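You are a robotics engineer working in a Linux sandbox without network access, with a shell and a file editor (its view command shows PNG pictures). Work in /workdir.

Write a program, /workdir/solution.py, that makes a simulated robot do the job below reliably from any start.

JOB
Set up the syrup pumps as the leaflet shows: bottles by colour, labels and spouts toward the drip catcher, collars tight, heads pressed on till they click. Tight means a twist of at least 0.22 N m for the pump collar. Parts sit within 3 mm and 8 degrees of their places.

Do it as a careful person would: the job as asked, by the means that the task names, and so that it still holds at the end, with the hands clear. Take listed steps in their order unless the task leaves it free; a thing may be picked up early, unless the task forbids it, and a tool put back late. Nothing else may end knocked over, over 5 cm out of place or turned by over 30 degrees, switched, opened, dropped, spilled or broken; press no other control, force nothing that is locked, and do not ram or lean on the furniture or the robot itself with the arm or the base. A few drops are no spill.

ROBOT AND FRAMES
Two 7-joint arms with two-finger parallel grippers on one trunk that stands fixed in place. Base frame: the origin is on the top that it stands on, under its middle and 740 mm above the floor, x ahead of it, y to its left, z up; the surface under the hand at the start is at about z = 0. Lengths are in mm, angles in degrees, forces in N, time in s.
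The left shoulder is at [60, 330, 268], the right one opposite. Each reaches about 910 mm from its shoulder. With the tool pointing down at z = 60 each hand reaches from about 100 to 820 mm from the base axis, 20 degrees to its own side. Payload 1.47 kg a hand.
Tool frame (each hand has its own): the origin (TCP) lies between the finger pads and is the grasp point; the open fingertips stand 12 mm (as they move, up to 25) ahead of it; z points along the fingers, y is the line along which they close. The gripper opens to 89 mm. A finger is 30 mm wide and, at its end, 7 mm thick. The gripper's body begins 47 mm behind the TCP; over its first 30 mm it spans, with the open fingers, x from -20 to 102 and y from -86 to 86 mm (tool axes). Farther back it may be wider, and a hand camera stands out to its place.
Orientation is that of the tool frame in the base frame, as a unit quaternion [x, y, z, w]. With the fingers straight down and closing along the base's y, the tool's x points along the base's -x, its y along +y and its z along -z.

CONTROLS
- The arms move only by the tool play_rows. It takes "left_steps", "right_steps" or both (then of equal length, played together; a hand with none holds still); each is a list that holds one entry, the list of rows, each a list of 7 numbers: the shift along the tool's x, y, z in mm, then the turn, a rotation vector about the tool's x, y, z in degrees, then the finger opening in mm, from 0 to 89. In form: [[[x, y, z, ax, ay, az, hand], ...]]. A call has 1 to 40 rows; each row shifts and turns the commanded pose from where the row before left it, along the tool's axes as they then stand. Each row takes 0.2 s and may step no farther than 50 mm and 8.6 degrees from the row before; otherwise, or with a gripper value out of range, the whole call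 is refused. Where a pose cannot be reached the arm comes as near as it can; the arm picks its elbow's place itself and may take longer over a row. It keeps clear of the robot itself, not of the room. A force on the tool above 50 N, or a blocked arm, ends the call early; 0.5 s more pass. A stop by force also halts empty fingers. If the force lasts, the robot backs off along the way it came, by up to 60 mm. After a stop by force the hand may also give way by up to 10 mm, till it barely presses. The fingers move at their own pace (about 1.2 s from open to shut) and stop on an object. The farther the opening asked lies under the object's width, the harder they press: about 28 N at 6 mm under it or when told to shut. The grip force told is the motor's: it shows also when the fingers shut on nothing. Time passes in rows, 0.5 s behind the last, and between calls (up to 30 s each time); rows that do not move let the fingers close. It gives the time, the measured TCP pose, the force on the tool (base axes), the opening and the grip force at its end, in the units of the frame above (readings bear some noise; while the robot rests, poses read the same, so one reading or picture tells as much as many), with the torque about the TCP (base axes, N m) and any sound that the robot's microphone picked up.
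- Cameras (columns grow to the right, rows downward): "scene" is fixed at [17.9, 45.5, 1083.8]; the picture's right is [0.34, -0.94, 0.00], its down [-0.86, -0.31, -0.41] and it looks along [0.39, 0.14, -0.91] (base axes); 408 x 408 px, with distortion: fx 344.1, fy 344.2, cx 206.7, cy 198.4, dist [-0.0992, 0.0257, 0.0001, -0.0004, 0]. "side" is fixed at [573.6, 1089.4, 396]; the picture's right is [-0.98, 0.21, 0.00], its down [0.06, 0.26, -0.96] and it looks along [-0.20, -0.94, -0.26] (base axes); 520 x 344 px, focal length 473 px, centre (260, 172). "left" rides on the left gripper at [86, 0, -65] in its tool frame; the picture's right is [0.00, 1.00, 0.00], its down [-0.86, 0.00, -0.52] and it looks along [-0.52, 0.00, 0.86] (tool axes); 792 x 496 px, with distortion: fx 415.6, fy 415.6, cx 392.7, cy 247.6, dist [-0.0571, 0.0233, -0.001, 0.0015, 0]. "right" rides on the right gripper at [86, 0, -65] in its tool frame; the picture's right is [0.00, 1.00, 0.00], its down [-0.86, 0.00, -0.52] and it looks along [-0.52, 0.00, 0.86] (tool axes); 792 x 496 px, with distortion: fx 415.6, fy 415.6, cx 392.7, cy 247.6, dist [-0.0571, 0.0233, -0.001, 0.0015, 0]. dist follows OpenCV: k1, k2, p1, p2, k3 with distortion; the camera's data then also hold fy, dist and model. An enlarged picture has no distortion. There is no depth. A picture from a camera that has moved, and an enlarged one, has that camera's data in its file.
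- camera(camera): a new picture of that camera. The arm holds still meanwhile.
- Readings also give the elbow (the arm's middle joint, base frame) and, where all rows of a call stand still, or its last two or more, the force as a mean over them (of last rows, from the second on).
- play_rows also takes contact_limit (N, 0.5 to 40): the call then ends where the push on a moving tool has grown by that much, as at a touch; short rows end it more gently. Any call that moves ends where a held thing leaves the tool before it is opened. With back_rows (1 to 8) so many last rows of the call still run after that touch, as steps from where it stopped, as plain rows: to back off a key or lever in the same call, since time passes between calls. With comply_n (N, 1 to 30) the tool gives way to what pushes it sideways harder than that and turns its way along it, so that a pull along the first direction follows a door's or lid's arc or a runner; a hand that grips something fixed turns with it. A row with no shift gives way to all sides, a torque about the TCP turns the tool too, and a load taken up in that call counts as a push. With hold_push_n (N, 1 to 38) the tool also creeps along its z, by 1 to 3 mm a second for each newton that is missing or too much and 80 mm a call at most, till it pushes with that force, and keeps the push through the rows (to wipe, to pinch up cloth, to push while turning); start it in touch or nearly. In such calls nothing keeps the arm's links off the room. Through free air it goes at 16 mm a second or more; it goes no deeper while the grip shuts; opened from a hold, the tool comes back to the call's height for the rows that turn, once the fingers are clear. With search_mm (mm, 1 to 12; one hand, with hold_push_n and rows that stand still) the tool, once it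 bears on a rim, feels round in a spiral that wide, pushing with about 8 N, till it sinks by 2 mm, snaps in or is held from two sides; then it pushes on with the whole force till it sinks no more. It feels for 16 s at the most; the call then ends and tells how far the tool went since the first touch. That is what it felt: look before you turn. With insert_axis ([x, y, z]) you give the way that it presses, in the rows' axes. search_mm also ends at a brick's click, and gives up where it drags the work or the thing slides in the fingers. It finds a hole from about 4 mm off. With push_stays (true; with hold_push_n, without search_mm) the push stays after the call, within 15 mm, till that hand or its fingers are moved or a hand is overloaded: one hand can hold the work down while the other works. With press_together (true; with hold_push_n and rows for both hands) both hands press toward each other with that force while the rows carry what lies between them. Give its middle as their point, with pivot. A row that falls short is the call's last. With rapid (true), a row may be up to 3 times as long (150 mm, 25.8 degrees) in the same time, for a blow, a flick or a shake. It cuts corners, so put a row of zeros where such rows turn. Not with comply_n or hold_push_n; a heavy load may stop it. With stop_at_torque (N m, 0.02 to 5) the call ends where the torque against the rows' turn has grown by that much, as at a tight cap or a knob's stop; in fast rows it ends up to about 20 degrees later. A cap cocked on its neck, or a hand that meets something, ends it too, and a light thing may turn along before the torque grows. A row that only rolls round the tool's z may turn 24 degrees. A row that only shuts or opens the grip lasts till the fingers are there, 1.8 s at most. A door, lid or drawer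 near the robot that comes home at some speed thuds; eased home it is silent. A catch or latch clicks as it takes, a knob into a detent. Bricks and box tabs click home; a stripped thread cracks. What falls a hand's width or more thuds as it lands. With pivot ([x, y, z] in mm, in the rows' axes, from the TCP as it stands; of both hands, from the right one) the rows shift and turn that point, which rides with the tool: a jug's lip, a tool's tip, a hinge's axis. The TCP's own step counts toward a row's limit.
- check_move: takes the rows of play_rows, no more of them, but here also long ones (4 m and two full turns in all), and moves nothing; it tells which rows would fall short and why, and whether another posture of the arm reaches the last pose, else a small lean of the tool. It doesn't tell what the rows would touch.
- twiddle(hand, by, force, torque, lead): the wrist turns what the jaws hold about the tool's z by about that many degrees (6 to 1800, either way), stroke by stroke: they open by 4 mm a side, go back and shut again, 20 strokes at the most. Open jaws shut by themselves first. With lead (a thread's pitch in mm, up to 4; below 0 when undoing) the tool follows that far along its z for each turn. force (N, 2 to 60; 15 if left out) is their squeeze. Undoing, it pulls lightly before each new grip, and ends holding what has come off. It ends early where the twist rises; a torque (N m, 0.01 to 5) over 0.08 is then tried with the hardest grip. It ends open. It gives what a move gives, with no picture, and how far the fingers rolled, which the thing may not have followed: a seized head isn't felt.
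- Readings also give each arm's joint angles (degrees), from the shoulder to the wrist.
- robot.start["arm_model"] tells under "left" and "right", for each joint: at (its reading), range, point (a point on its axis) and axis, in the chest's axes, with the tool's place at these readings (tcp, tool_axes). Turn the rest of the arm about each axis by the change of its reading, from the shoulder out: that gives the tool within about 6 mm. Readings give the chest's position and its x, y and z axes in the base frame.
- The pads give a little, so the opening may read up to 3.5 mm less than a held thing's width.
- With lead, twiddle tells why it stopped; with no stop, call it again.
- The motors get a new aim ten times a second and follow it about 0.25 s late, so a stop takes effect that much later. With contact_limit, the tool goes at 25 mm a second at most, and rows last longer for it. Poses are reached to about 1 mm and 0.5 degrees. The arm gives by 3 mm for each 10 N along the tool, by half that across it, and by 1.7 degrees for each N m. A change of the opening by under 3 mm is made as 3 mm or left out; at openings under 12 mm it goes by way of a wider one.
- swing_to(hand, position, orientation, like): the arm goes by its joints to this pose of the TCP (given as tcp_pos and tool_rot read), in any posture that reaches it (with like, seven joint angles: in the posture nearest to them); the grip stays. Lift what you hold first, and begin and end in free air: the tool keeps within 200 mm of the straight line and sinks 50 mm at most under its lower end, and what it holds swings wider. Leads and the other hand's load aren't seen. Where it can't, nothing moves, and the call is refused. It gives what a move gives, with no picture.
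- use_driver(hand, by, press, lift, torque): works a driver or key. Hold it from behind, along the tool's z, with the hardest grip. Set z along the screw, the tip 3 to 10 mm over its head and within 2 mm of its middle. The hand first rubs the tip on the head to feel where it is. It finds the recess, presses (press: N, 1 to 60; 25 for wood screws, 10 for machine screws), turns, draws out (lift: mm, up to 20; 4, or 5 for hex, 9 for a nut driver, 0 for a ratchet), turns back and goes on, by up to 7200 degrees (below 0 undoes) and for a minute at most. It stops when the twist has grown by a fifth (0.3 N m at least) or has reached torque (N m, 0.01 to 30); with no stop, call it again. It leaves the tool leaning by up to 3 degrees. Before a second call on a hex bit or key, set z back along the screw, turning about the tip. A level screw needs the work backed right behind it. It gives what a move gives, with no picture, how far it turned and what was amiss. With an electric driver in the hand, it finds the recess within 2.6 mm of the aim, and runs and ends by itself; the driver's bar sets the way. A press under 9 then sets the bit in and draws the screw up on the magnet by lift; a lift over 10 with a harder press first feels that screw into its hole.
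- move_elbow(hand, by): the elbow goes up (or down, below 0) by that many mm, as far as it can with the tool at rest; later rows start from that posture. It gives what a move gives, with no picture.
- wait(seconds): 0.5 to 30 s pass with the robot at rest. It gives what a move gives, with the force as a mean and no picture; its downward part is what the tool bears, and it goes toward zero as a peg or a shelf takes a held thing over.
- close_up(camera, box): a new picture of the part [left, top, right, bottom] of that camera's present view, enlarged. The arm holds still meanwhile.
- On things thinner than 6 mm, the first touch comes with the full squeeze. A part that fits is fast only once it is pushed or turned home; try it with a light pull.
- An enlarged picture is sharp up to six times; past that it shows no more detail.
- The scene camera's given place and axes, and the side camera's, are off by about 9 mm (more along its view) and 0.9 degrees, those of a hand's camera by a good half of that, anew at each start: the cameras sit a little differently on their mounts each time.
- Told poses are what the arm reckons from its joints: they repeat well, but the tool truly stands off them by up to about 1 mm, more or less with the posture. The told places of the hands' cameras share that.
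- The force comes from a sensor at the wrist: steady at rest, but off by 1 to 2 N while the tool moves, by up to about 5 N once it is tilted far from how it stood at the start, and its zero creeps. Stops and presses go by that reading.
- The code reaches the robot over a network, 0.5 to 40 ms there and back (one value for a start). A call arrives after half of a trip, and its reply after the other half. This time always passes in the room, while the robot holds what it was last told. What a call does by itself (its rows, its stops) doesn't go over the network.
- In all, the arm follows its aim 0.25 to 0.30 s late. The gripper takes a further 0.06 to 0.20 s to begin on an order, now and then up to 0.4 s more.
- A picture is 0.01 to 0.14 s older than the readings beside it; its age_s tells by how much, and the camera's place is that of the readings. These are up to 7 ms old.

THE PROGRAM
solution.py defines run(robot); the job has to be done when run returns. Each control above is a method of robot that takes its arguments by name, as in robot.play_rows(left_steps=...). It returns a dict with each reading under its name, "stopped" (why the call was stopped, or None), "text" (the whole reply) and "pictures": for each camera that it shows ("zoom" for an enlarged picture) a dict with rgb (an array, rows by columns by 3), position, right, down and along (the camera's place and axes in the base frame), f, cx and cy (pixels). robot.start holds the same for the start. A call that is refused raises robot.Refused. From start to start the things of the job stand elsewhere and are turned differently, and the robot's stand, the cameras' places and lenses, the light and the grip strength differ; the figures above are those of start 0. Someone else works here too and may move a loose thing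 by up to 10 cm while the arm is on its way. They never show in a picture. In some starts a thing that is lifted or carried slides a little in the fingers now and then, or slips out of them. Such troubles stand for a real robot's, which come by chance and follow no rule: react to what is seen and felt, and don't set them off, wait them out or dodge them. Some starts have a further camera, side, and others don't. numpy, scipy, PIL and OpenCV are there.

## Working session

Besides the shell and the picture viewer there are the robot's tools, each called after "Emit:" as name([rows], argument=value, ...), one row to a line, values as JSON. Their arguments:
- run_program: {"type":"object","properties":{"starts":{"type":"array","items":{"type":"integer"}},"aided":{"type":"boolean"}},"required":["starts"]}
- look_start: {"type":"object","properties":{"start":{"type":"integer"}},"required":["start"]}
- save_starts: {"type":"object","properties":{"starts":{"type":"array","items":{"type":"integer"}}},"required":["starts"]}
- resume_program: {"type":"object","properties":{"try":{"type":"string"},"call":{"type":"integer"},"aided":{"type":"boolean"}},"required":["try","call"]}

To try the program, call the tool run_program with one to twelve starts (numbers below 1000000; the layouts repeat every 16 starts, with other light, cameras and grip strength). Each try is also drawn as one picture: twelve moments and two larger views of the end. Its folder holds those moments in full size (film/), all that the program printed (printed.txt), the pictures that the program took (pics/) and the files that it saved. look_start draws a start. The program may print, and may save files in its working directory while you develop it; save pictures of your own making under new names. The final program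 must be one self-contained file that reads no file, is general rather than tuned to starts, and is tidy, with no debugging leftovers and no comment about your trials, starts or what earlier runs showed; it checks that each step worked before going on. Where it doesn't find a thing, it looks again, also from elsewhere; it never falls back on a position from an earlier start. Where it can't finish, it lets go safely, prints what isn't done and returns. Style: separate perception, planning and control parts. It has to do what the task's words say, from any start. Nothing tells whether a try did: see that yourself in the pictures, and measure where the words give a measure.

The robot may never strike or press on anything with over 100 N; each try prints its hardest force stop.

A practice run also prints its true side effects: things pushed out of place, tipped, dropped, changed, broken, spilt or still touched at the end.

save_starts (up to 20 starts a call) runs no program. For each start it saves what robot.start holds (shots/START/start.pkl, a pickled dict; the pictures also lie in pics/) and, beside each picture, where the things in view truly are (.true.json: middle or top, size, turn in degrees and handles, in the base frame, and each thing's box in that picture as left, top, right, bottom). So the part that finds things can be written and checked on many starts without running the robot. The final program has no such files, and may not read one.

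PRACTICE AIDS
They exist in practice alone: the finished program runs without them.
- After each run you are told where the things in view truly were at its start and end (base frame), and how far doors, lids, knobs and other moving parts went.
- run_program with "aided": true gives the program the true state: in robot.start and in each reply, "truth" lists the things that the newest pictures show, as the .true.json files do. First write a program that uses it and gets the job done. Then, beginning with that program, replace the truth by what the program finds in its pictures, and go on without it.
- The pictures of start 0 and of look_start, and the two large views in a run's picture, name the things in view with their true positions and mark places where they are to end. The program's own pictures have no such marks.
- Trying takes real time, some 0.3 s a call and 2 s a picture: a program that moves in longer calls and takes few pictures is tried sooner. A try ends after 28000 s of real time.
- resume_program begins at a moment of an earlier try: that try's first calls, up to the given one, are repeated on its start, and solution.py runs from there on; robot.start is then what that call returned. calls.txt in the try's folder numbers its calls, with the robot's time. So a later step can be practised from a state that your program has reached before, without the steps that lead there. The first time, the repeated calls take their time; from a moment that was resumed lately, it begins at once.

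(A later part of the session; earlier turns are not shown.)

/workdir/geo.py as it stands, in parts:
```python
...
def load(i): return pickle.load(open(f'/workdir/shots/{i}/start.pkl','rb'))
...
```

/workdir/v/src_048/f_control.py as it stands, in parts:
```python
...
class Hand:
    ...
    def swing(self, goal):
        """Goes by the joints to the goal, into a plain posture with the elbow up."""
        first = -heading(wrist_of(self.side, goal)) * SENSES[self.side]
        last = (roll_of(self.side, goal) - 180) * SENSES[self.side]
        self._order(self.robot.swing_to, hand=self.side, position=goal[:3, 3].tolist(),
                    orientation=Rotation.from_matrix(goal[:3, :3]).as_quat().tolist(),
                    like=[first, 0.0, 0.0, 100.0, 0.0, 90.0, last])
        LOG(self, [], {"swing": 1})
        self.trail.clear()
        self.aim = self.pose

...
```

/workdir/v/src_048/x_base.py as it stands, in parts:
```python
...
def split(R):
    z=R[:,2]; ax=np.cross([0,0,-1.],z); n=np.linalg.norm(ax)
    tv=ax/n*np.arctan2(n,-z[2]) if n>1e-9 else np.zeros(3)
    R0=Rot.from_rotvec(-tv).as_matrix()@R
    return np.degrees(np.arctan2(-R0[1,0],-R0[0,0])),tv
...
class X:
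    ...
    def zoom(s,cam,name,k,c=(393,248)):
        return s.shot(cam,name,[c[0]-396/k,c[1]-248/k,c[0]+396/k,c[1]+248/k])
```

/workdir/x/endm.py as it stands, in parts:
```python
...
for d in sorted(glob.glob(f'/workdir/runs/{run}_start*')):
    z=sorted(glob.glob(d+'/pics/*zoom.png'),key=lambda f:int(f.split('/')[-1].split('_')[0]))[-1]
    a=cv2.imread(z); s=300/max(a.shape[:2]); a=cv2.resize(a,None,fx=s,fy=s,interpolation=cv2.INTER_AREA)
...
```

View /workdir/v/m.png

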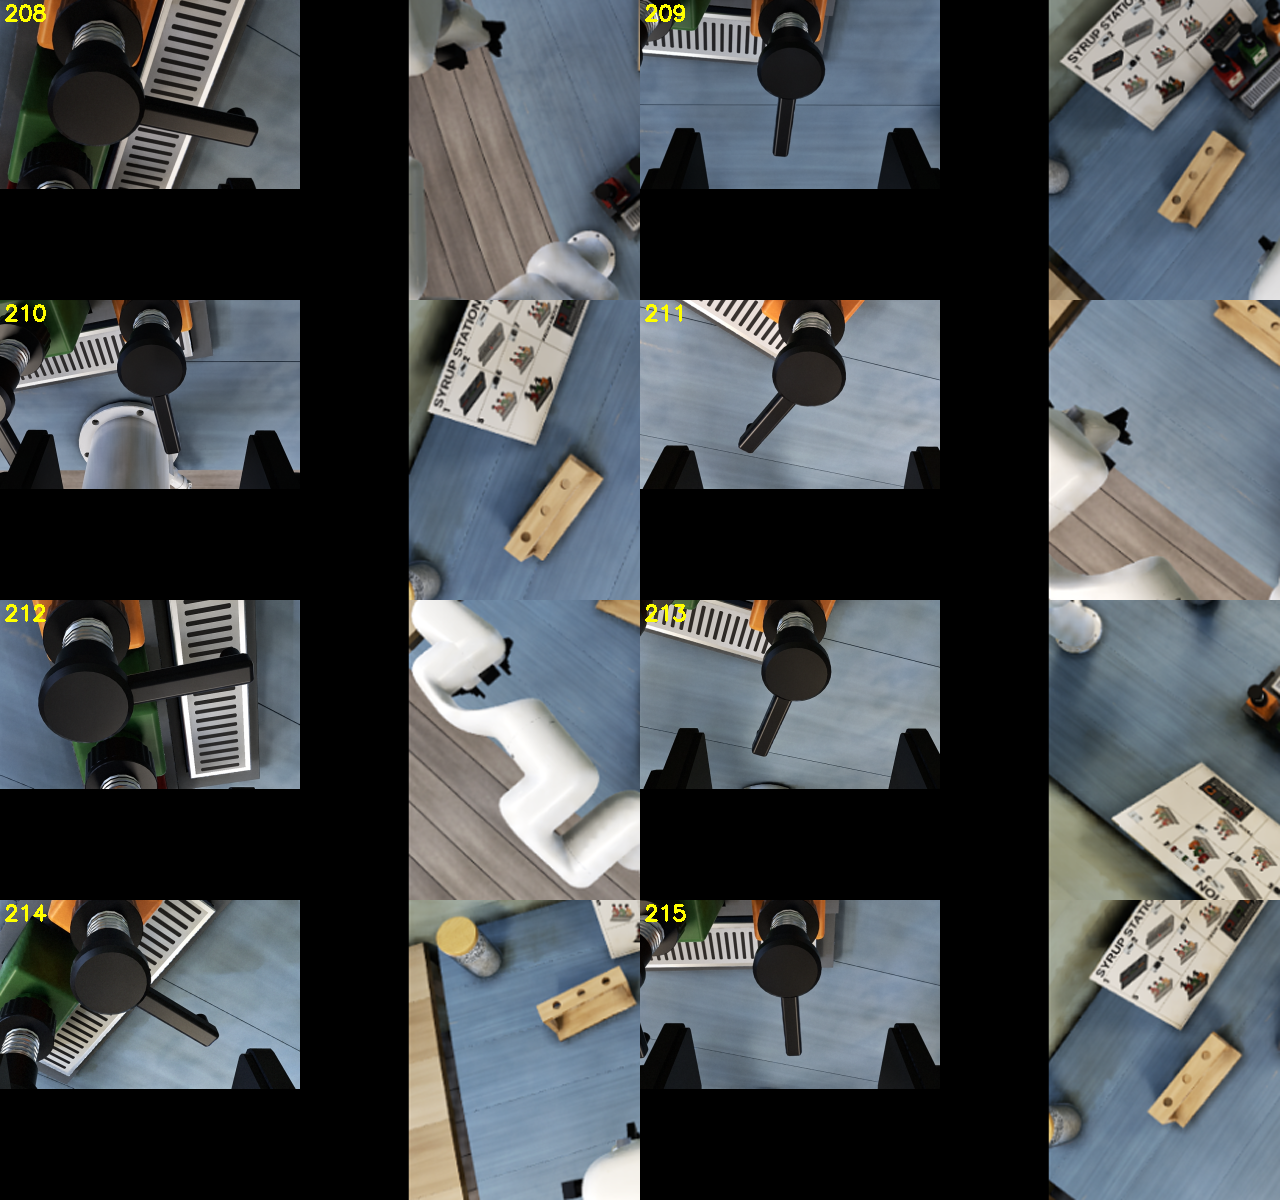

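```bash
cd /workdir; md5sum solution.py
```

```text
7ca82238250c074c97360b164d699329  solution.py
```

Emit:
run_program(starts=[216,217,218,219,220,221,222,223], aided=false)

```text
start 216: the program ran to its end; ended at 1316 s after 562 calls; force stops 0; side effects: none; picture: runs/050_start216/film.png
truly, at the start (base frame, mm): syrup caddy middle [359.0, 340.0, 17.0], turned -56.0 degrees; drip catcher middle [325.0, -113.0, 9.0], turned -135.0 degrees; syrup bottle middle [587.0, 447.0, 64.0], turned -34.0 degrees; pump body middle [754.0, 328.0, 99.0], turned -149.0 degrees; pump spring middle [477.0, 59.0, 12.0], turned 53.0 degrees; syrup bottle middle [715.0, 506.0, 64.0], turned 67.0 degrees; pump body middle [698.0, 295.0, 99.0], turned -149.0 degrees; pump spring middle [216.0, 130.0, 12.0], turned 8.0 degrees; syrup bottle middle [467.0, 441.0, 64.0], turned 146.0 degrees; pump body middle [642.0, 261.0, 99.0], turned -149.0 degrees; pump spring middle [306.0, 14.0, 12.0], turned -43.0 degrees; pump collar middle [256.0, 233.0, 10.0], turned 173.0 degrees; pump collar middle [163.0, 258.0, 10.0], turned 143.0 degrees; pump collar middle [80.0, 142.0, 10.0], turned -103.0 degrees; pump head middle [453.0, 118.0, 14.0], turned 117.0 degrees; pump head middle [199.0, 1.0, 14.0], turned -108.0 degrees
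truly, at the end (base frame, mm): syrup caddy middle [359.0, 340.0, 17.0], turned -56.0 degrees; drip catcher middle [327.0, 319.0, 17.0], turned -56.0 degrees; syrup bottle middle [338.0, 429.0, 74.0], turned -56.0 degrees; pump body middle [434.0, 287.0, 108.0], turned -156.0 degrees; pump spring middle [338.0, 429.0, 157.0], turned 101.0 degrees; syrup bottle middle [386.0, 358.0, 74.0], turned -56.0 degrees; pump body middle [339.0, 429.0, 108.0], turned -127.0 degrees; pump spring middle [435.0, 287.0, 157.0], turned 56.0 degrees; syrup bottle middle [434.0, 287.0, 74.0], turned -56.0 degrees; pump body middle [386.0, 358.0, 108.0], turned -127.0 degrees; pump spring middle [386.0, 359.0, 157.0], turned 23.0 degrees; pump collar middle [386.0, 358.0, 135.0], turned -159.0 degrees; pump collar middle [338.0, 429.0, 135.0], turned 168.0 degrees; pump collar middle [434.0, 287.0, 135.0], turned -42.0 degrees; pump head middle [322.0, 417.0, 184.0], turned -56.0 degrees; pump head middle [370.0, 346.0, 184.0], turned -54.0 degrees
Setback: the fingers did not close on the collar.
The pumps are set up.

start 217: the program ran to its end; ended at 1110 s after 464 calls; force stops 0; side effects: none; picture: runs/050_start217/film.png
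truly, at the start (base frame, mm): syrup caddy middle [287.0, 170.0, 17.0], turned -56.0 degrees; drip catcher middle [384.0, -267.0, 9.0], turned 168.0 degrees; syrup bottle middle [507.0, 401.0, 64.0], turned -10.0 degrees; pump body middle [708.0, 338.0, 99.0], turned -163.0 degrees; pump spring middle [434.0, 198.0, 12.0], turned -123.0 degrees; syrup bottle middle [465.0, 580.0, 64.0], turned 84.0 degrees; pump body middle [645.0, 320.0, 99.0], turned -163.0 degrees; pump spring middle [111.0, -73.0, 12.0], turned 123.0 degrees; syrup bottle middle [378.0, 411.0, 64.0], turned 130.0 degrees; pump body middle [583.0, 301.0, 99.0], turned -163.0 degrees; pump spring middle [68.0, 42.0, 12.0], turned -94.0 degrees; pump collar middle [219.0, 48.0, 10.0], turned -30.0 degrees; pump collar middle [88.0, 159.0, 10.0], turned -118.0 degrees; pump collar middle [116.0, -176.0, 10.0], turned 125.0 degrees; pump head middle [404.0, -11.0, 14.0], turned -164.0 degrees; pump head middle [271.0, -87.0, 14.0], turned 8.0 degrees
truly, at the end (base frame, mm): syrup caddy middle [287.0, 170.0, 17.0], turned -56.0 degrees; drip catcher middle [255.0, 149.0, 17.0], turned -56.0 degrees; syrup bottle middle [268.0, 259.0, 74.0], turned -56.0 degrees; pump body middle [363.0, 117.0, 108.0], turned 154.0 degrees; pump spring middle [316.0, 187.0, 157.0], turned -136.0 degrees; syrup bottle middle [315.0, 188.0, 74.0], turned -56.0 degrees; pump body middle [315.0, 187.0, 108.0], turned 169.0 degrees; pump spring middle [267.0, 259.0, 157.0], turned 174.0 degrees; syrup bottle middle [362.0, 117.0, 74.0], turned -56.0 degrees; pump body middle [268.0, 258.0, 108.0], turned -177.0 degrees; pump spring middle [362.0, 117.0, 157.0], turned -48.0 degrees; pump collar middle [315.0,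 188.0, 135.0], turned -8.0 degrees; pump collar middle [362.0, 117.0, 135.0], turned -75.0 degrees; pump collar middle [268.0, 259.0, 135.0], turned 70.0 degrees; pump head middle [251.0, 247.0, 184.0], turned -56.0 degrees; pump head middle [346.0, 106.0, 183.0], turned -56.0 degrees
The pumps are set up.

start 218: the program ran to its end; ended at 1169 s after 488 calls; force stops 0; side effects: none; picture: runs/050_start218/film.png
truly, at the start (base frame, mm): syrup caddy middle [377.0, 132.0, 17.0], turned -33.0 degrees; drip catcher middle [280.0, -139.0, 9.0], turned -134.0 degrees; syrup bottle middle [513.0, 486.0, 64.0], turned 128.0 degrees; pump body middle [687.0, 292.0, 99.0], turned -146.0 degrees; pump spring middle [83.0, 99.0, 12.0], turned -81.0 degrees; syrup bottle middle [523.0, 380.0, 64.0], turned -145.0 degrees; pump body middle [632.0, 256.0, 99.0], turned -146.0 degrees; pump spring middle [212.0, 4.0, 12.0], turned -140.0 degrees; syrup bottle middle [432.0, 414.0, 64.0], turned -131.0 degrees; pump body middle [578.0, 220.0, 99.0], turned -146.0 degrees; pump spring middle [272.0, -249.0, 12.0], turned -138.0 degrees; pump collar middle [152.0, -26.0, 10.0], turned -151.0 degrees; pump collar middle [170.0, 59.0, 10.0], turned 180.0 degrees; pump collar middle [101.0, 17.0, 10.0], turned -134.0 degrees; pump head middle [260.0, 39.0, 14.0], turned -137.0 degrees; pump head middle [172.0, -130.0, 14.0], turned 55.0 degrees
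truly, at the end (base frame, mm): syrup caddy middle [377.0, 132.0, 17.0], turned -33.0 degrees; drip catcher middle [356.0, 99.0, 17.0], turned -33.0 degrees; syrup bottle middle [324.0, 205.0, 74.0], turned -33.0 degrees; pump body middle [465.0, 111.0, 108.0], turned -169.0 degrees; pump spring middle [465.0, 110.0, 157.0], turned -41.0 degrees; syrup bottle middle [395.0, 159.0, 74.0], turned -33.0 degrees; pump body middle [395.0, 159.0, 108.0], turned -170.0 degrees; pump spring middle [323.0, 205.0, 157.0], turned -100.0 degrees; syrup bottle middle [466.0, 111.0, 74.0], turned -33.0 degrees; pump body middle [324.0, 206.0, 108.0], turned -164.0 degrees; pump spring middle [395.0, 159.0, 157.0], turned -98.0 degrees; pump collar middle [324.0, 205.0, 135.0], turned 3.0 degrees; pump collar middle [395.0, 159.0, 135.0], turned -154.0 degrees; pump collar middle [466.0, 111.0, 135.0], turned -107.0 degrees; pump head middle [384.0, 142.0, 184.0], turned -33.0 degrees; pump head middle [313.0, 189.0, 185.0], turned -33.0 degrees
The pumps are set up.

start 219: the program ran to its end; ended at 1215 s after 531 calls; force stops 1, the hardest at 50 N; side effects: none; picture: runs/050_start219/film.png
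truly, at the start (base frame, mm): syrup caddy middle [360.0, 251.0, 17.0], turned 14.0 degrees; drip catcher middle [331.0, -199.0, 9.0], turned 85.0 degrees; syrup bottle middle [669.0, 533.0, 64.0], turned 52.0 degrees; pump body middle [751.0, 418.0, 99.0], turned -139.0 degrees; pump spring middle [524.0, 138.0, 12.0], turned 163.0 degrees; syrup bottle middle [719.0, 590.0, 64.0], turned -38.0 degrees; pump body middle [702.0, 375.0, 99.0], turned -139.0 degrees; pump spring middle [407.0, 3.0, 12.0], turned -149.0 degrees; syrup bottle middle [422.0, 466.0, 64.0], turned 24.0 degrees; pump body middle [653.0, 332.0, 99.0], turned -139.0 degrees; pump spring middle [445.0, 54.0, 12.0], turned -19.0 degrees; pump collar middle [168.0, 148.0, 10.0], turned -15.0 degrees; pump collar middle [207.0, 29.0, 10.0], turned -44.0 degrees; pump collar middle [101.0, 64.0, 10.0], turned -76.0 degrees; pump head middle [308.0, 8.0, 14.0], turned -141.0 degrees; pump head middle [252.0, -92.0, 14.0], turned 140.0 degrees
truly, at the end (base frame, mm): syrup caddy middle [360.0, 251.0, 17.0], turned 14.0 degrees; drip catcher middle [369.0, 214.0, 17.0], turned 14.0 degrees; syrup bottle middle [270.0, 262.0, 74.0], turned 14.0 degrees; pump body middle [435.0, 303.0, 108.0], turned -154.0 degrees; pump spring middle [353.0, 282.0, 157.0], turned 175.0 degrees; syrup bottle middle [353.0, 283.0, 74.0], turned 14.0 degrees; pump body middle [270.0, 261.0, 108.0], turned -46.0 degrees; pump spring middle [270.0, 261.0, 157.0], turned -119.0 degrees; syrup bottle middle [435.0, 303.0, 74.0], turned 15.0 degrees; pump body middle [353.0, 282.0, 108.0], turned -151.0 degrees; pump spring middle [435.0, 304.0, 157.0], turned 10.0 degrees; pump collar middle [270.0, 262.0, 135.0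], turned 16.0 degrees; pump collar middle [353.0, 283.0, 135.0], turned -3.0 degrees; pump collar middle [435.0, 303.0, 135.0], turned -9.0 degrees; pump head middle [358.0, 263.0, 184.0], turned 15.0 degrees; pump head middle [439.0, 284.0, 184.0], turned 12.0 degrees
Setback: the left arm was stopped (stopped in row 4 (left hand): the held thing left the tool).
The pumps are set up.

start 220: the program ran to its end; ended at 1330 s after 589 calls; force stops 0; side effects: none; picture: runs/050_start220/film.png
truly, at the start (base frame, mm): syrup caddy middle [412.0, 177.0, 17.0], turned -33.0 degrees; drip catcher middle [313.0, -182.0, 9.0], turned -153.0 degrees; syrup bottle middle [432.0, 534.0, 64.0], turned -177.0 degrees; pump body middle [647.0, 361.0, 99.0], turned -115.0 degrees; pump spring middle [222.0, 284.0, 12.0], turned -63.0 degrees; syrup bottle middle [532.0, 611.0, 64.0], turned -96.0 degrees; pump body middle [619.0, 302.0, 99.0], turned -115.0 degrees; pump spring middle [107.0, 205.0, 12.0], turned -79.0 degrees; syrup bottle middle [201.0, 390.0, 64.0], turned -33.0 degrees; pump body middle [592.0, 243.0, 99.0], turned -115.0 degrees; pump spring middle [134.0, -93.0, 12.0], turned 42.0 degrees; pump collar middle [193.0, 197.0, 10.0], turned -109.0 degrees; pump collar middle [67.0, 124.0, 10.0], turned -137.0 degrees; pump collar middle [104.0, -48.0, 10.0], turned -77.0 degrees; pump head middle [356.0, 5.0, 14.0], turned -97.0 degrees; pump head middle [264.0, -66.0, 14.0], turned -88.0 degrees
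truly, at the end (base frame, mm): syrup caddy middle [412.0, 177.0, 17.0], turned -33.0 degrees; drip catcher middle [390.0, 145.0, 17.0], turned -33.0 degrees; syrup bottle middle [359.0, 251.0, 74.0], turned -32.0 degrees; pump body middle [431.0, 204.0, 108.0], turned -138.0 degrees; pump spring middle [359.0, 251.0, 157.0], turned -59.0 degrees; syrup bottle middle [430.0, 204.0, 74.0], turned -33.0 degrees; pump body middle [358.0, 250.0, 108.0], turned -122.0 degrees; pump spring middle [501.0, 157.0, 157.0], turned -7.0 degrees; syrup bottle middle [501.0, 158.0, 74.0], turned -33.0 degrees; pump body middle [501.0, 158.0, 108.0], turned -123.0 degrees; pump spring middle [431.0, 204.0, 157.0], turned 97.0 degrees; pump collar middle [501.0, 158.0, 135.0], turned -94.0 degrees; pump collar middle [430.0, 204.0, 135.0], turned -78.0 degrees; pump collar middle [359.0, 251.0, 135.0], turned -2.0 degrees; pump head middle [347.0, 234.0, 184.0], turned -34.0 degrees; pump head middle [420.0, 188.0, 184.0], turned -33.0 degrees
Setback: the fingers did not close on the spring.
The pumps are set up.

start 221: the program ran to its end; ended at 1222 s after 530 calls; force stops 2, the hardest at 50 N; side effects: none; picture: runs/050_start221/film.png
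truly, at the start (base frame, mm): syrup caddy middle [471.0, 135.0, 17.0], turned 41.0 degrees; drip catcher middle [345.0, -163.0, 9.0], turned -103.0 degrees; syrup bottle middle [643.0, 487.0, 64.0], turned 46.0 degrees; pump body middle [726.0, 341.0, 99.0], turned -136.0 degrees; pump spring middle [185.0, -124.0, 12.0], turned -36.0 degrees; syrup bottle middle [827.0, 395.0, 64.0], turned 137.0 degrees; pump body middle [679.0, 296.0, 99.0], turned -136.0 degrees; pump spring middle [166.0, 220.0, 12.0], turned -89.0 degrees; syrup bottle middle [443.0, 535.0, 64.0], turned 19.0 degrees; pump body middle [632.0, 250.0, 99.0], turned -136.0 degrees; pump spring middle [128.0, 26.0, 12.0], turned -130.0 degrees; pump collar middle [168.0, 58.0, 10.0], turned 137.0 degrees; pump collar middle [226.0, 131.0, 10.0], turned -17.0 degrees; pump collar middle [82.0, 88.0, 10.0], turned 65.0 degrees; pump head middle [294.0, 8.0, 14.0], turned 12.0 degrees; pump head middle [257.0, -56.0, 14.0], turned -125.0 degrees
truly, at the end (base frame, mm): syrup caddy middle [471.0, 135.0, 17.0], turned 41.0 degrees; drip catcher middle [496.0, 106.0, 17.0], turned -139.0 degrees; syrup bottle middle [387.0, 104.0, 74.0], turned 41.0 degrees; pump body middle [515.0, 215.0, 108.0], turned -158.0 degrees; pump spring middle [451.0, 159.0, 157.0], turned 20.0 degrees; syrup bottle middle [451.0, 160.0, 74.0], turned 41.0 degrees; pump body middle [386.0, 105.0, 108.0], turned -174.0 degrees; pump spring middle [515.0, 215.0, 157.0], turned -65.0 degrees; syrup bottle middle [515.0, 215.0, 74.0], turned 40.0 degrees; pump body middle [451.0, 159.0, 108.0], turned -154.0 degrees; pump spring middle [387.0, 105.0, 157.0], turned -72.0 degrees; pump collar middle [451.0, 160.0,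 135.0], turned 168.0 degrees; pump collar middle [387.0, 104.0, 135.0], turned -2.0 degrees; pump collar middle [515.0, 215.0, 135.0], turned 107.0 degrees; pump head middle [464.0, 144.0, 184.0], turned 41.0 degrees; pump head middle [399.0, 90.0, 184.0], turned 40.0 degrees
The pumps are set up.

start 222: the program ran to its end; ended at 1048 s after 453 calls; force stops 1, the hardest at 50 N; side effects: none; picture: runs/050_start222/film.png
truly, at the start (base frame, mm): syrup caddy middle [417.0, 182.0, 17.0], turned 149.0 degrees; drip catcher middle [306.0, -192.0, 9.0], turned -140.0 degrees; syrup bottle middle [571.0, 452.0, 64.0], turned -126.0 degrees; pump body middle [680.0, 363.0, 99.0], turned -128.0 degrees; pump spring middle [174.0, -56.0, 12.0], turned -67.0 degrees; syrup bottle middle [493.0, 543.0, 64.0], turned -123.0 degrees; pump body middle [640.0, 312.0, 99.0], turned -128.0 degrees; pump spring middle [192.0, -111.0, 12.0], turned 142.0 degrees; syrup bottle middle [418.0, 438.0, 64.0], turned 70.0 degrees; pump body middle [600.0, 260.0, 99.0], turned -128.0 degrees; pump spring middle [180.0, 204.0, 12.0], turned -128.0 degrees; pump collar middle [190.0, 84.0, 10.0], turned 33.0 degrees; pump collar middle [67.0, 168.0, 10.0], turned 58.0 degrees; pump collar middle [44.0, -117.0, 10.0], turned -152.0 degrees; pump head middle [284.0, 19.0, 14.0], turned 22.0 degrees; pump head middle [260.0, -80.0, 14.0], turned 60.0 degrees
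truly, at the end (base frame, mm): syrup caddy middle [417.0, 182.0, 17.0], turned 149.0 degrees; drip catcher middle [436.0, 216.0, 17.0], turned -31.0 degrees; syrup bottle middle [473.0, 110.0, 74.0], turned 149.0 degrees; pump body middle [328.0, 198.0, 108.0], turned -150.0 degrees; pump spring middle [400.0, 154.0, 157.0], turned -24.0 degrees; syrup bottle middle [400.0, 154.0, 74.0], turned 149.0 degrees; pump body middle [473.0, 110.0, 108.0], turned -158.0 degrees; pump spring middle [473.0, 111.0, 157.0], turned -173.0 degrees; syrup bottle middle [328.0, 199.0, 74.0], turned 150.0 degrees; pump body middle [401.0, 154.0, 108.0], turned -151.0 degrees; pump spring middle [327.0, 198.0, 157.0], turned -98.0 degrees; pump collar middle [400.0, 154.0, 135.0], turned 67.0 degrees; pump collar middle [328.0, 199.0, 135.0], turned 108.0 degrees; pump collar middle [473.0, 110.0, 135.0], turned 60.0 degrees; pump head middle [483.0, 128.0, 184.0], turned 150.0 degrees; pump head middle [411.0, 172.0, 184.0], turned 150.0 degrees
The pumps are set up.

start 223: the program ran to its end; ended at 1017 s after 450 calls; force stops 0; side effects: none; picture: runs/050_start223/film.png
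truly, at the start (base frame, mm): syrup caddy middle [456.0, 172.0, 17.0], turned 125.0 degrees; drip catcher middle [365.0, -107.0, 9.0], turned -133.0 degrees; syrup bottle middle [506.0, 372.0, 64.0], turned -147.0 degrees; pump body middle [724.0, 412.0, 99.0], turned -110.0 degrees; pump spring middle [237.0, -183.0, 12.0], turned -145.0 degrees; syrup bottle middle [611.0, 511.0, 64.0], turned -99.0 degrees; pump body middle [702.0, 351.0, 99.0], turned -110.0 degrees; pump spring middle [255.0, 264.0, 12.0], turned -100.0 degrees; syrup bottle middle [388.0, 444.0, 64.0], turned 81.0 degrees; pump body middle [680.0, 290.0, 99.0], turned -110.0 degrees; pump spring middle [198.0, 61.0, 12.0], turned 73.0 degrees; pump collar middle [247.0, 158.0, 10.0], turned -167.0 degrees; pump collar middle [122.0, 104.0, 10.0], turned -136.0 degrees; pump collar middle [123.0, 17.0, 10.0], turned -144.0 degrees; pump head middle [330.0, 11.0, 14.0], turned 126.0 degrees; pump head middle [216.0, -25.0, 14.0], turned -137.0 degrees
truly, at the end (base frame, mm): syrup caddy middle [456.0, 172.0, 17.0], turned 125.0 degrees; drip catcher middle [487.0, 194.0, 17.0], turned -55.0 degrees; syrup bottle middle [478.0, 83.0, 74.0], turned 125.0 degrees; pump body middle [382.0, 223.0, 108.0], turned -101.0 degrees; pump spring middle [477.0, 83.0, 157.0], turned -112.0 degrees; syrup bottle middle [430.0, 153.0, 74.0], turned 125.0 degrees; pump body middle [478.0, 83.0, 108.0], turned -150.0 degrees; pump spring middle [381.0, 223.0, 157.0], turned -97.0 degrees; syrup bottle middle [381.0, 223.0, 74.0], turned 125.0 degrees; pump body middle [430.0, 153.0, 108.0], turned -132.0 degrees; pump spring middle [430.0, 153.0, 157.0], turned 107.0 degrees; pump collar middle [430.0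, 153.0, 135.0], turned -162.0 degrees; pump collar middle [478.0, 83.0, 135.0], turned -117.0 degrees; pump collar middle [381.0, 223.0, 135.0], turned -89.0 degrees; pump head middle [447.0, 165.0, 184.0], turned 126.0 degrees; pump head middle [495.0, 95.0, 184.0], turned 125.0 degrees
The pumps are set up.
```

```bash
cd /workdir; ls runs/050_start216/pics | head; cat > x/endm2.py <<'E'
import sys,glob,cv2,json,numpy as np
C={208:(282,255),209:(424,93),210:(219,241),211:(444,181),212:(365,234),213:(394,207),214:(382,278),215:(380,199),216:(359,340),217:(287,170),218:(377,132),219:(360,251),220:(412,177),221:(471,135),222:(417,182),223:(456,172)}
T=[];Z=[]
for d in sorted(glob.glob('/workdir/runs/049_start*')+glob.glob('/workdir/runs/050_start*')):
    st=int(d[-3:]); f=cv2.imread(d+'/film.png'); e=cv2.imread(sorted(glob.glob(d+'/film/*'))[-1])
    big=f[600:,:640].astype(int); m=(big[...,0]>200)&(big[...,2]>200)&(big[...,1]<80)
    ys,xs=np.nonzero(m); x0=np.nonzero(f[600:,:640].sum((0,2))>0)[0]; s=e.shape[1]/(x0[-1]-x0[0]+1)
    cx,cy=((xs.min()+xs.max())/2-x0[0])*s,(ys.min()+ys.max())/2*s
    t=cv2.resize(cv2.getRectSubPix(e,(120,120),(float(cx),float(cy))),(320,320),interpolation=cv2.INTER_CUBIC)
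    t=(255*(t/255.)**.7).astype(np.uint8); cv2.putText(t,str(st),(4,20),0,.7,(0,255,255),2); T.append(t)
    if st>215:
        z=sorted(glob.glob(d+'/pics/*zoom.png'),key=lambda f:int(f.split('/')[-1].split('_')[0]))[-1]
        a=cv2.resize(cv2.imread(z),(320,200),interpolation=cv2.INTER_AREA); cv2.putText(a,str(st),(4,20),0,.7,(0,255,255),2); Z.append(a)
g=lambda L:np.vstack([np.hstack(L[i:i+4]) for i in range(0,len(L),4)])
cv2.imwrite('/workdir/v/m.png',g(T)); cv2.imwrite('/workdir/v/m2.png',g(Z))
E
python3 x/endm2.py; md5sum solution.py v/final_049.py runs/050_start223/solution.py
```

```text
000_left.json
000_left.png
000_right.json
000_right.png
000_scene.json
000_scene.png
000_side.json
000_side.png
014_left.json
014_left.png
7ca82238250c074c97360b164d699329  solution.py
7ca82238250c074c97360b164d699329  v/final_049.py
7ca82238250c074c97360b164d699329  runs/050_start223/solution.py
```

View /workdir/v/m.png

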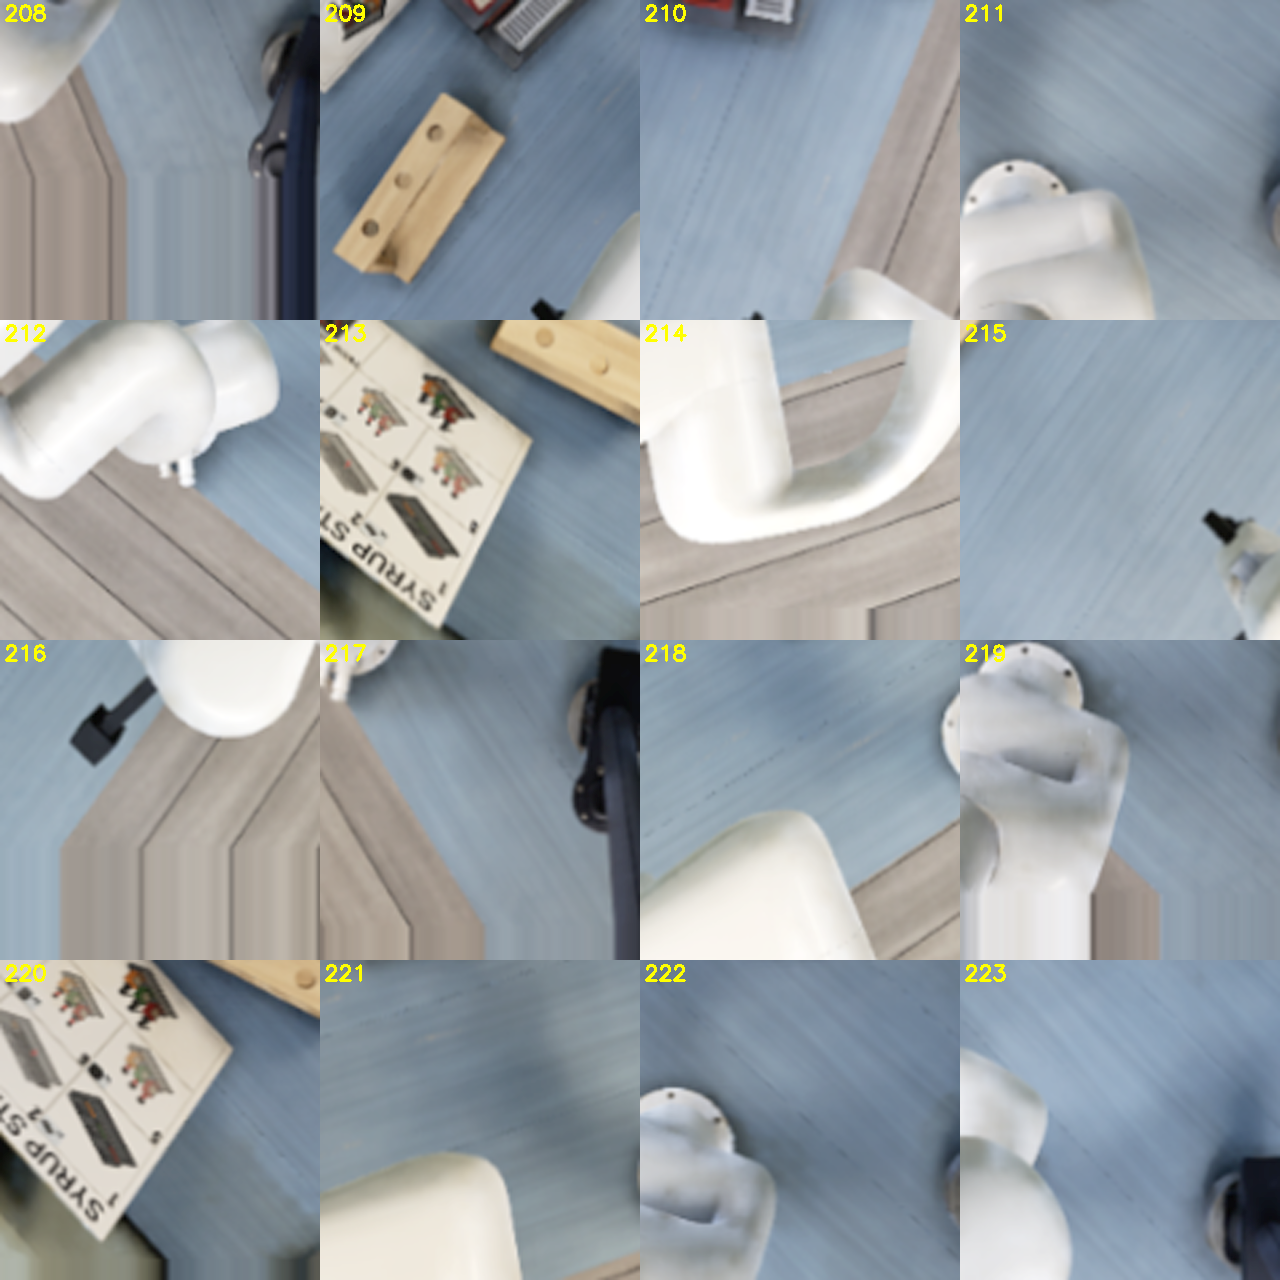

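View /workdir/v/m2.png

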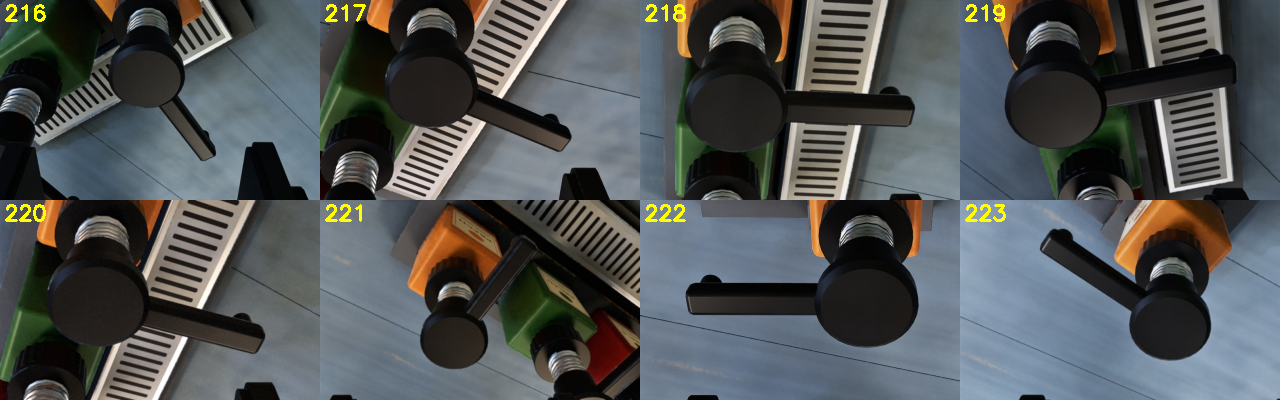

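```bash
cd /workdir; cat runs/050_start216/pics/000_scene.json | head -c 600; echo; python3 - <<'E'
import glob,cv2,json,numpy as np
C={208:(282,255),209:(424,93),210:(219,241),211:(444,181),212:(365,234),213:(394,207),214:(382,278),215:(380,199),216:(359,340),217:(287,170),218:(377,132),219:(360,251),220:(412,177),221:(471,135),222:(417,182),223:(456,172)}
T=[]
for d in sorted(glob.glob('/workdir/runs/049_start*')+glob.glob('/workdir/runs/050_start*')):
    st=int(d[-3:]); e=cv2.imread(sorted(glob.glob(d+'/film/*'))[-1]); j=json.load(open(d+'/pics/000_scene.json')); s0=cv2.imread(d+'/pics/000_scene.png')
    k=e.shape[1]/s0.shape[1]
    v=np.array([*C[st],90.])-j['position']; z=v@j['along']
    cx,cy=k*(j['cx']+j['f']*(v@j['right'])/z),k*(j['cy']+j['f']*(v@j['down'])/z); w=int(k*j['f']*340/z)
    t=cv2.resize(cv2.getRectSubPix(e,(w,w),(float(cx),float(cy))),(320,320),interpolation=cv2.INTER_CUBIC)
    t=(255*(t/255.)**.7).astype(np.uint8); cv2.putText(t,str(st),(4,20),0,.7,(0,255,255),2); T.append(t)
print(e.shape,s0.shape)
cv2.imwrite('/workdir/v/m.png',np.vstack([np.hstack(T[i:i+4]) for i in range(0,16,4)]))
E
```

```text
{"position": [422.6, 542.1, 1116.7], "right": [-0.9937, 0.1123, 0.0], "down": [0.1071, 0.9478, -0.3003], "along": [-0.0337, -0.2984, -0.9539], "f": 324.0, "cx": 206.7, "cy": 198.4, "fy": 324.1, "dist": [-0.0992, 0.0257, 0.0001, -0.0004, 0], "model": "radial", "age_s": 0.019}
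(400, 640, 3) (408, 408, 3)
```

View /workdir/v/m.png

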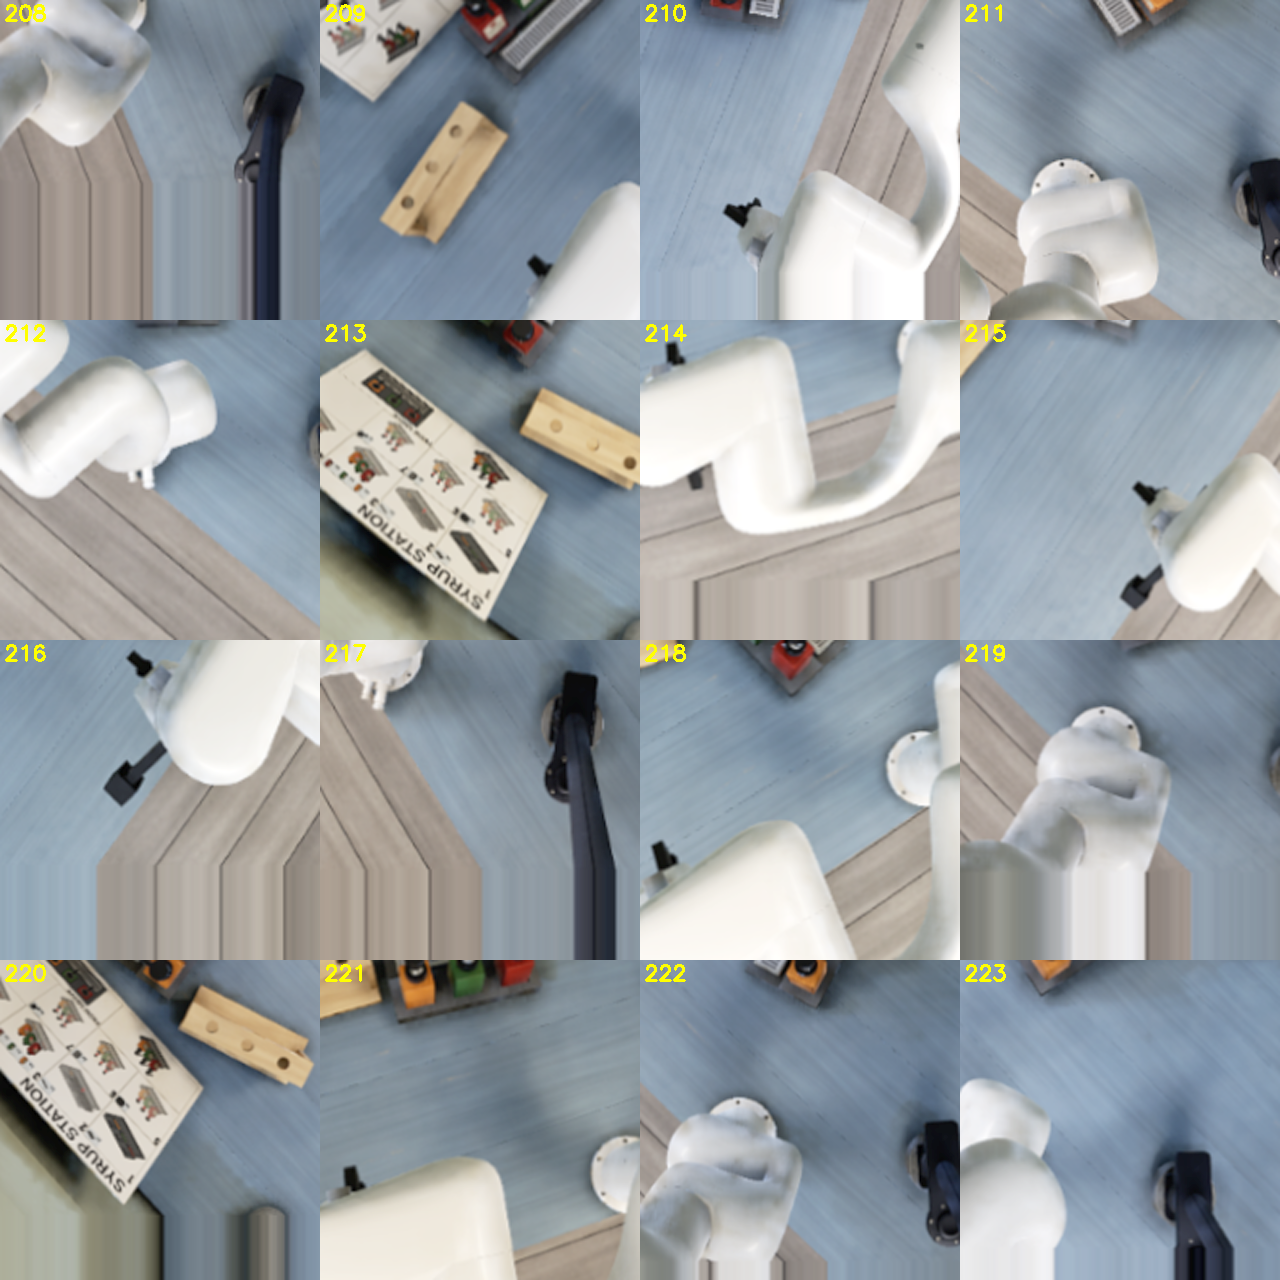

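```bash
cd /workdir; python3 - <<'E'
import glob,cv2,json,numpy as np
C={208:(282,255),209:(424,93),210:(219,241),211:(444,181),212:(365,234),213:(394,207),214:(382,278),215:(380,199),216:(359,340),217:(287,170),218:(377,132),219:(360,251),220:(412,177),221:(471,135),222:(417,182),223:(456,172)}
T=[]
for d in sorted(glob.glob('/workdir/runs/049_start*')+glob.glob('/workdir/runs/050_start*')):
    st=int(d[-3:]); e=cv2.imread(sorted(glob.glob(d+'/film/*'))[-1])[:,120:520]; j=json.load(open(d+'/pics/000_scene.json')); k=400/408
    v=np.array([*C[st],90.])-j['position']; z=v@j['along']
    cx,cy=k*(j['cx']+j['f']*(v@j['right'])/z),k*(j['cy']+j['f']*(v@j['down'])/z); w=int(k*j['f']*340/z)
    t=cv2.resize(cv2.getRectSubPix(np.ascontiguousarray(e),(w,w),(float(cx),float(cy))),(320,320),interpolation=cv2.INTER_CUBIC)
    t=(255*(t/255.)**.7).astype(np.uint8); cv2.putText(t,str(st),(4,20),0,.7,(0,255,255),2); T.append(t)
cv2.imwrite('/workdir/v/m.png',np.vstack([np.hstack(T[i:i+4]) for i in range(0,16,4)]))
E
```

```text
(no output)
```

View /workdir/v/m.png

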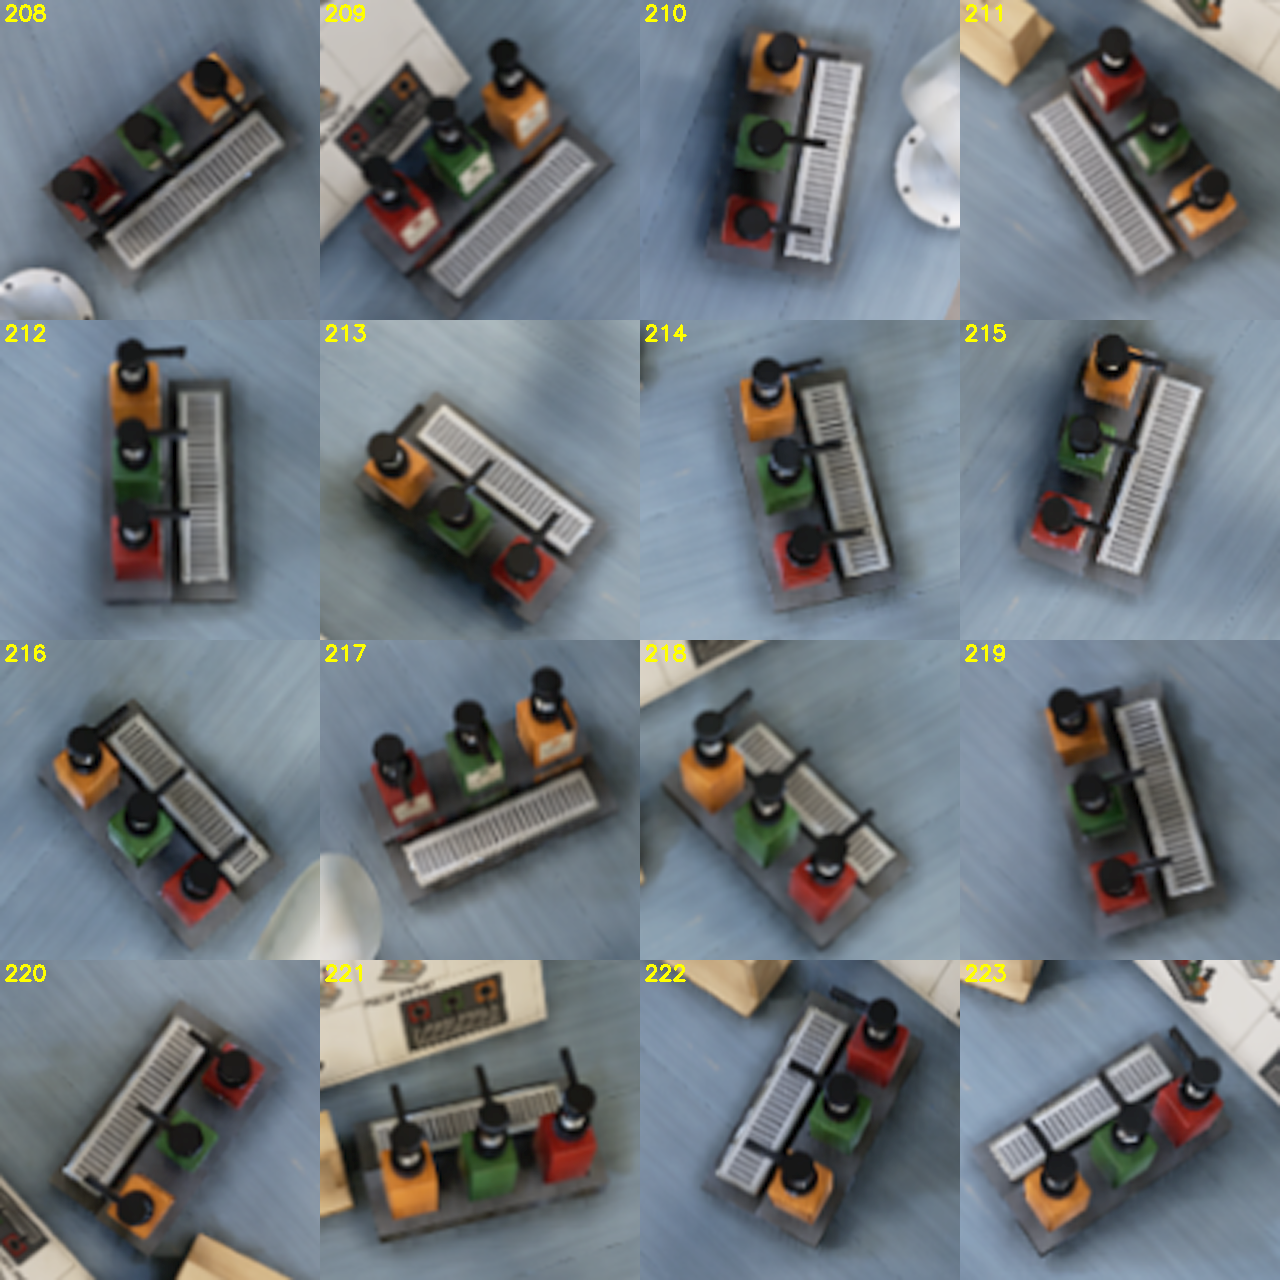

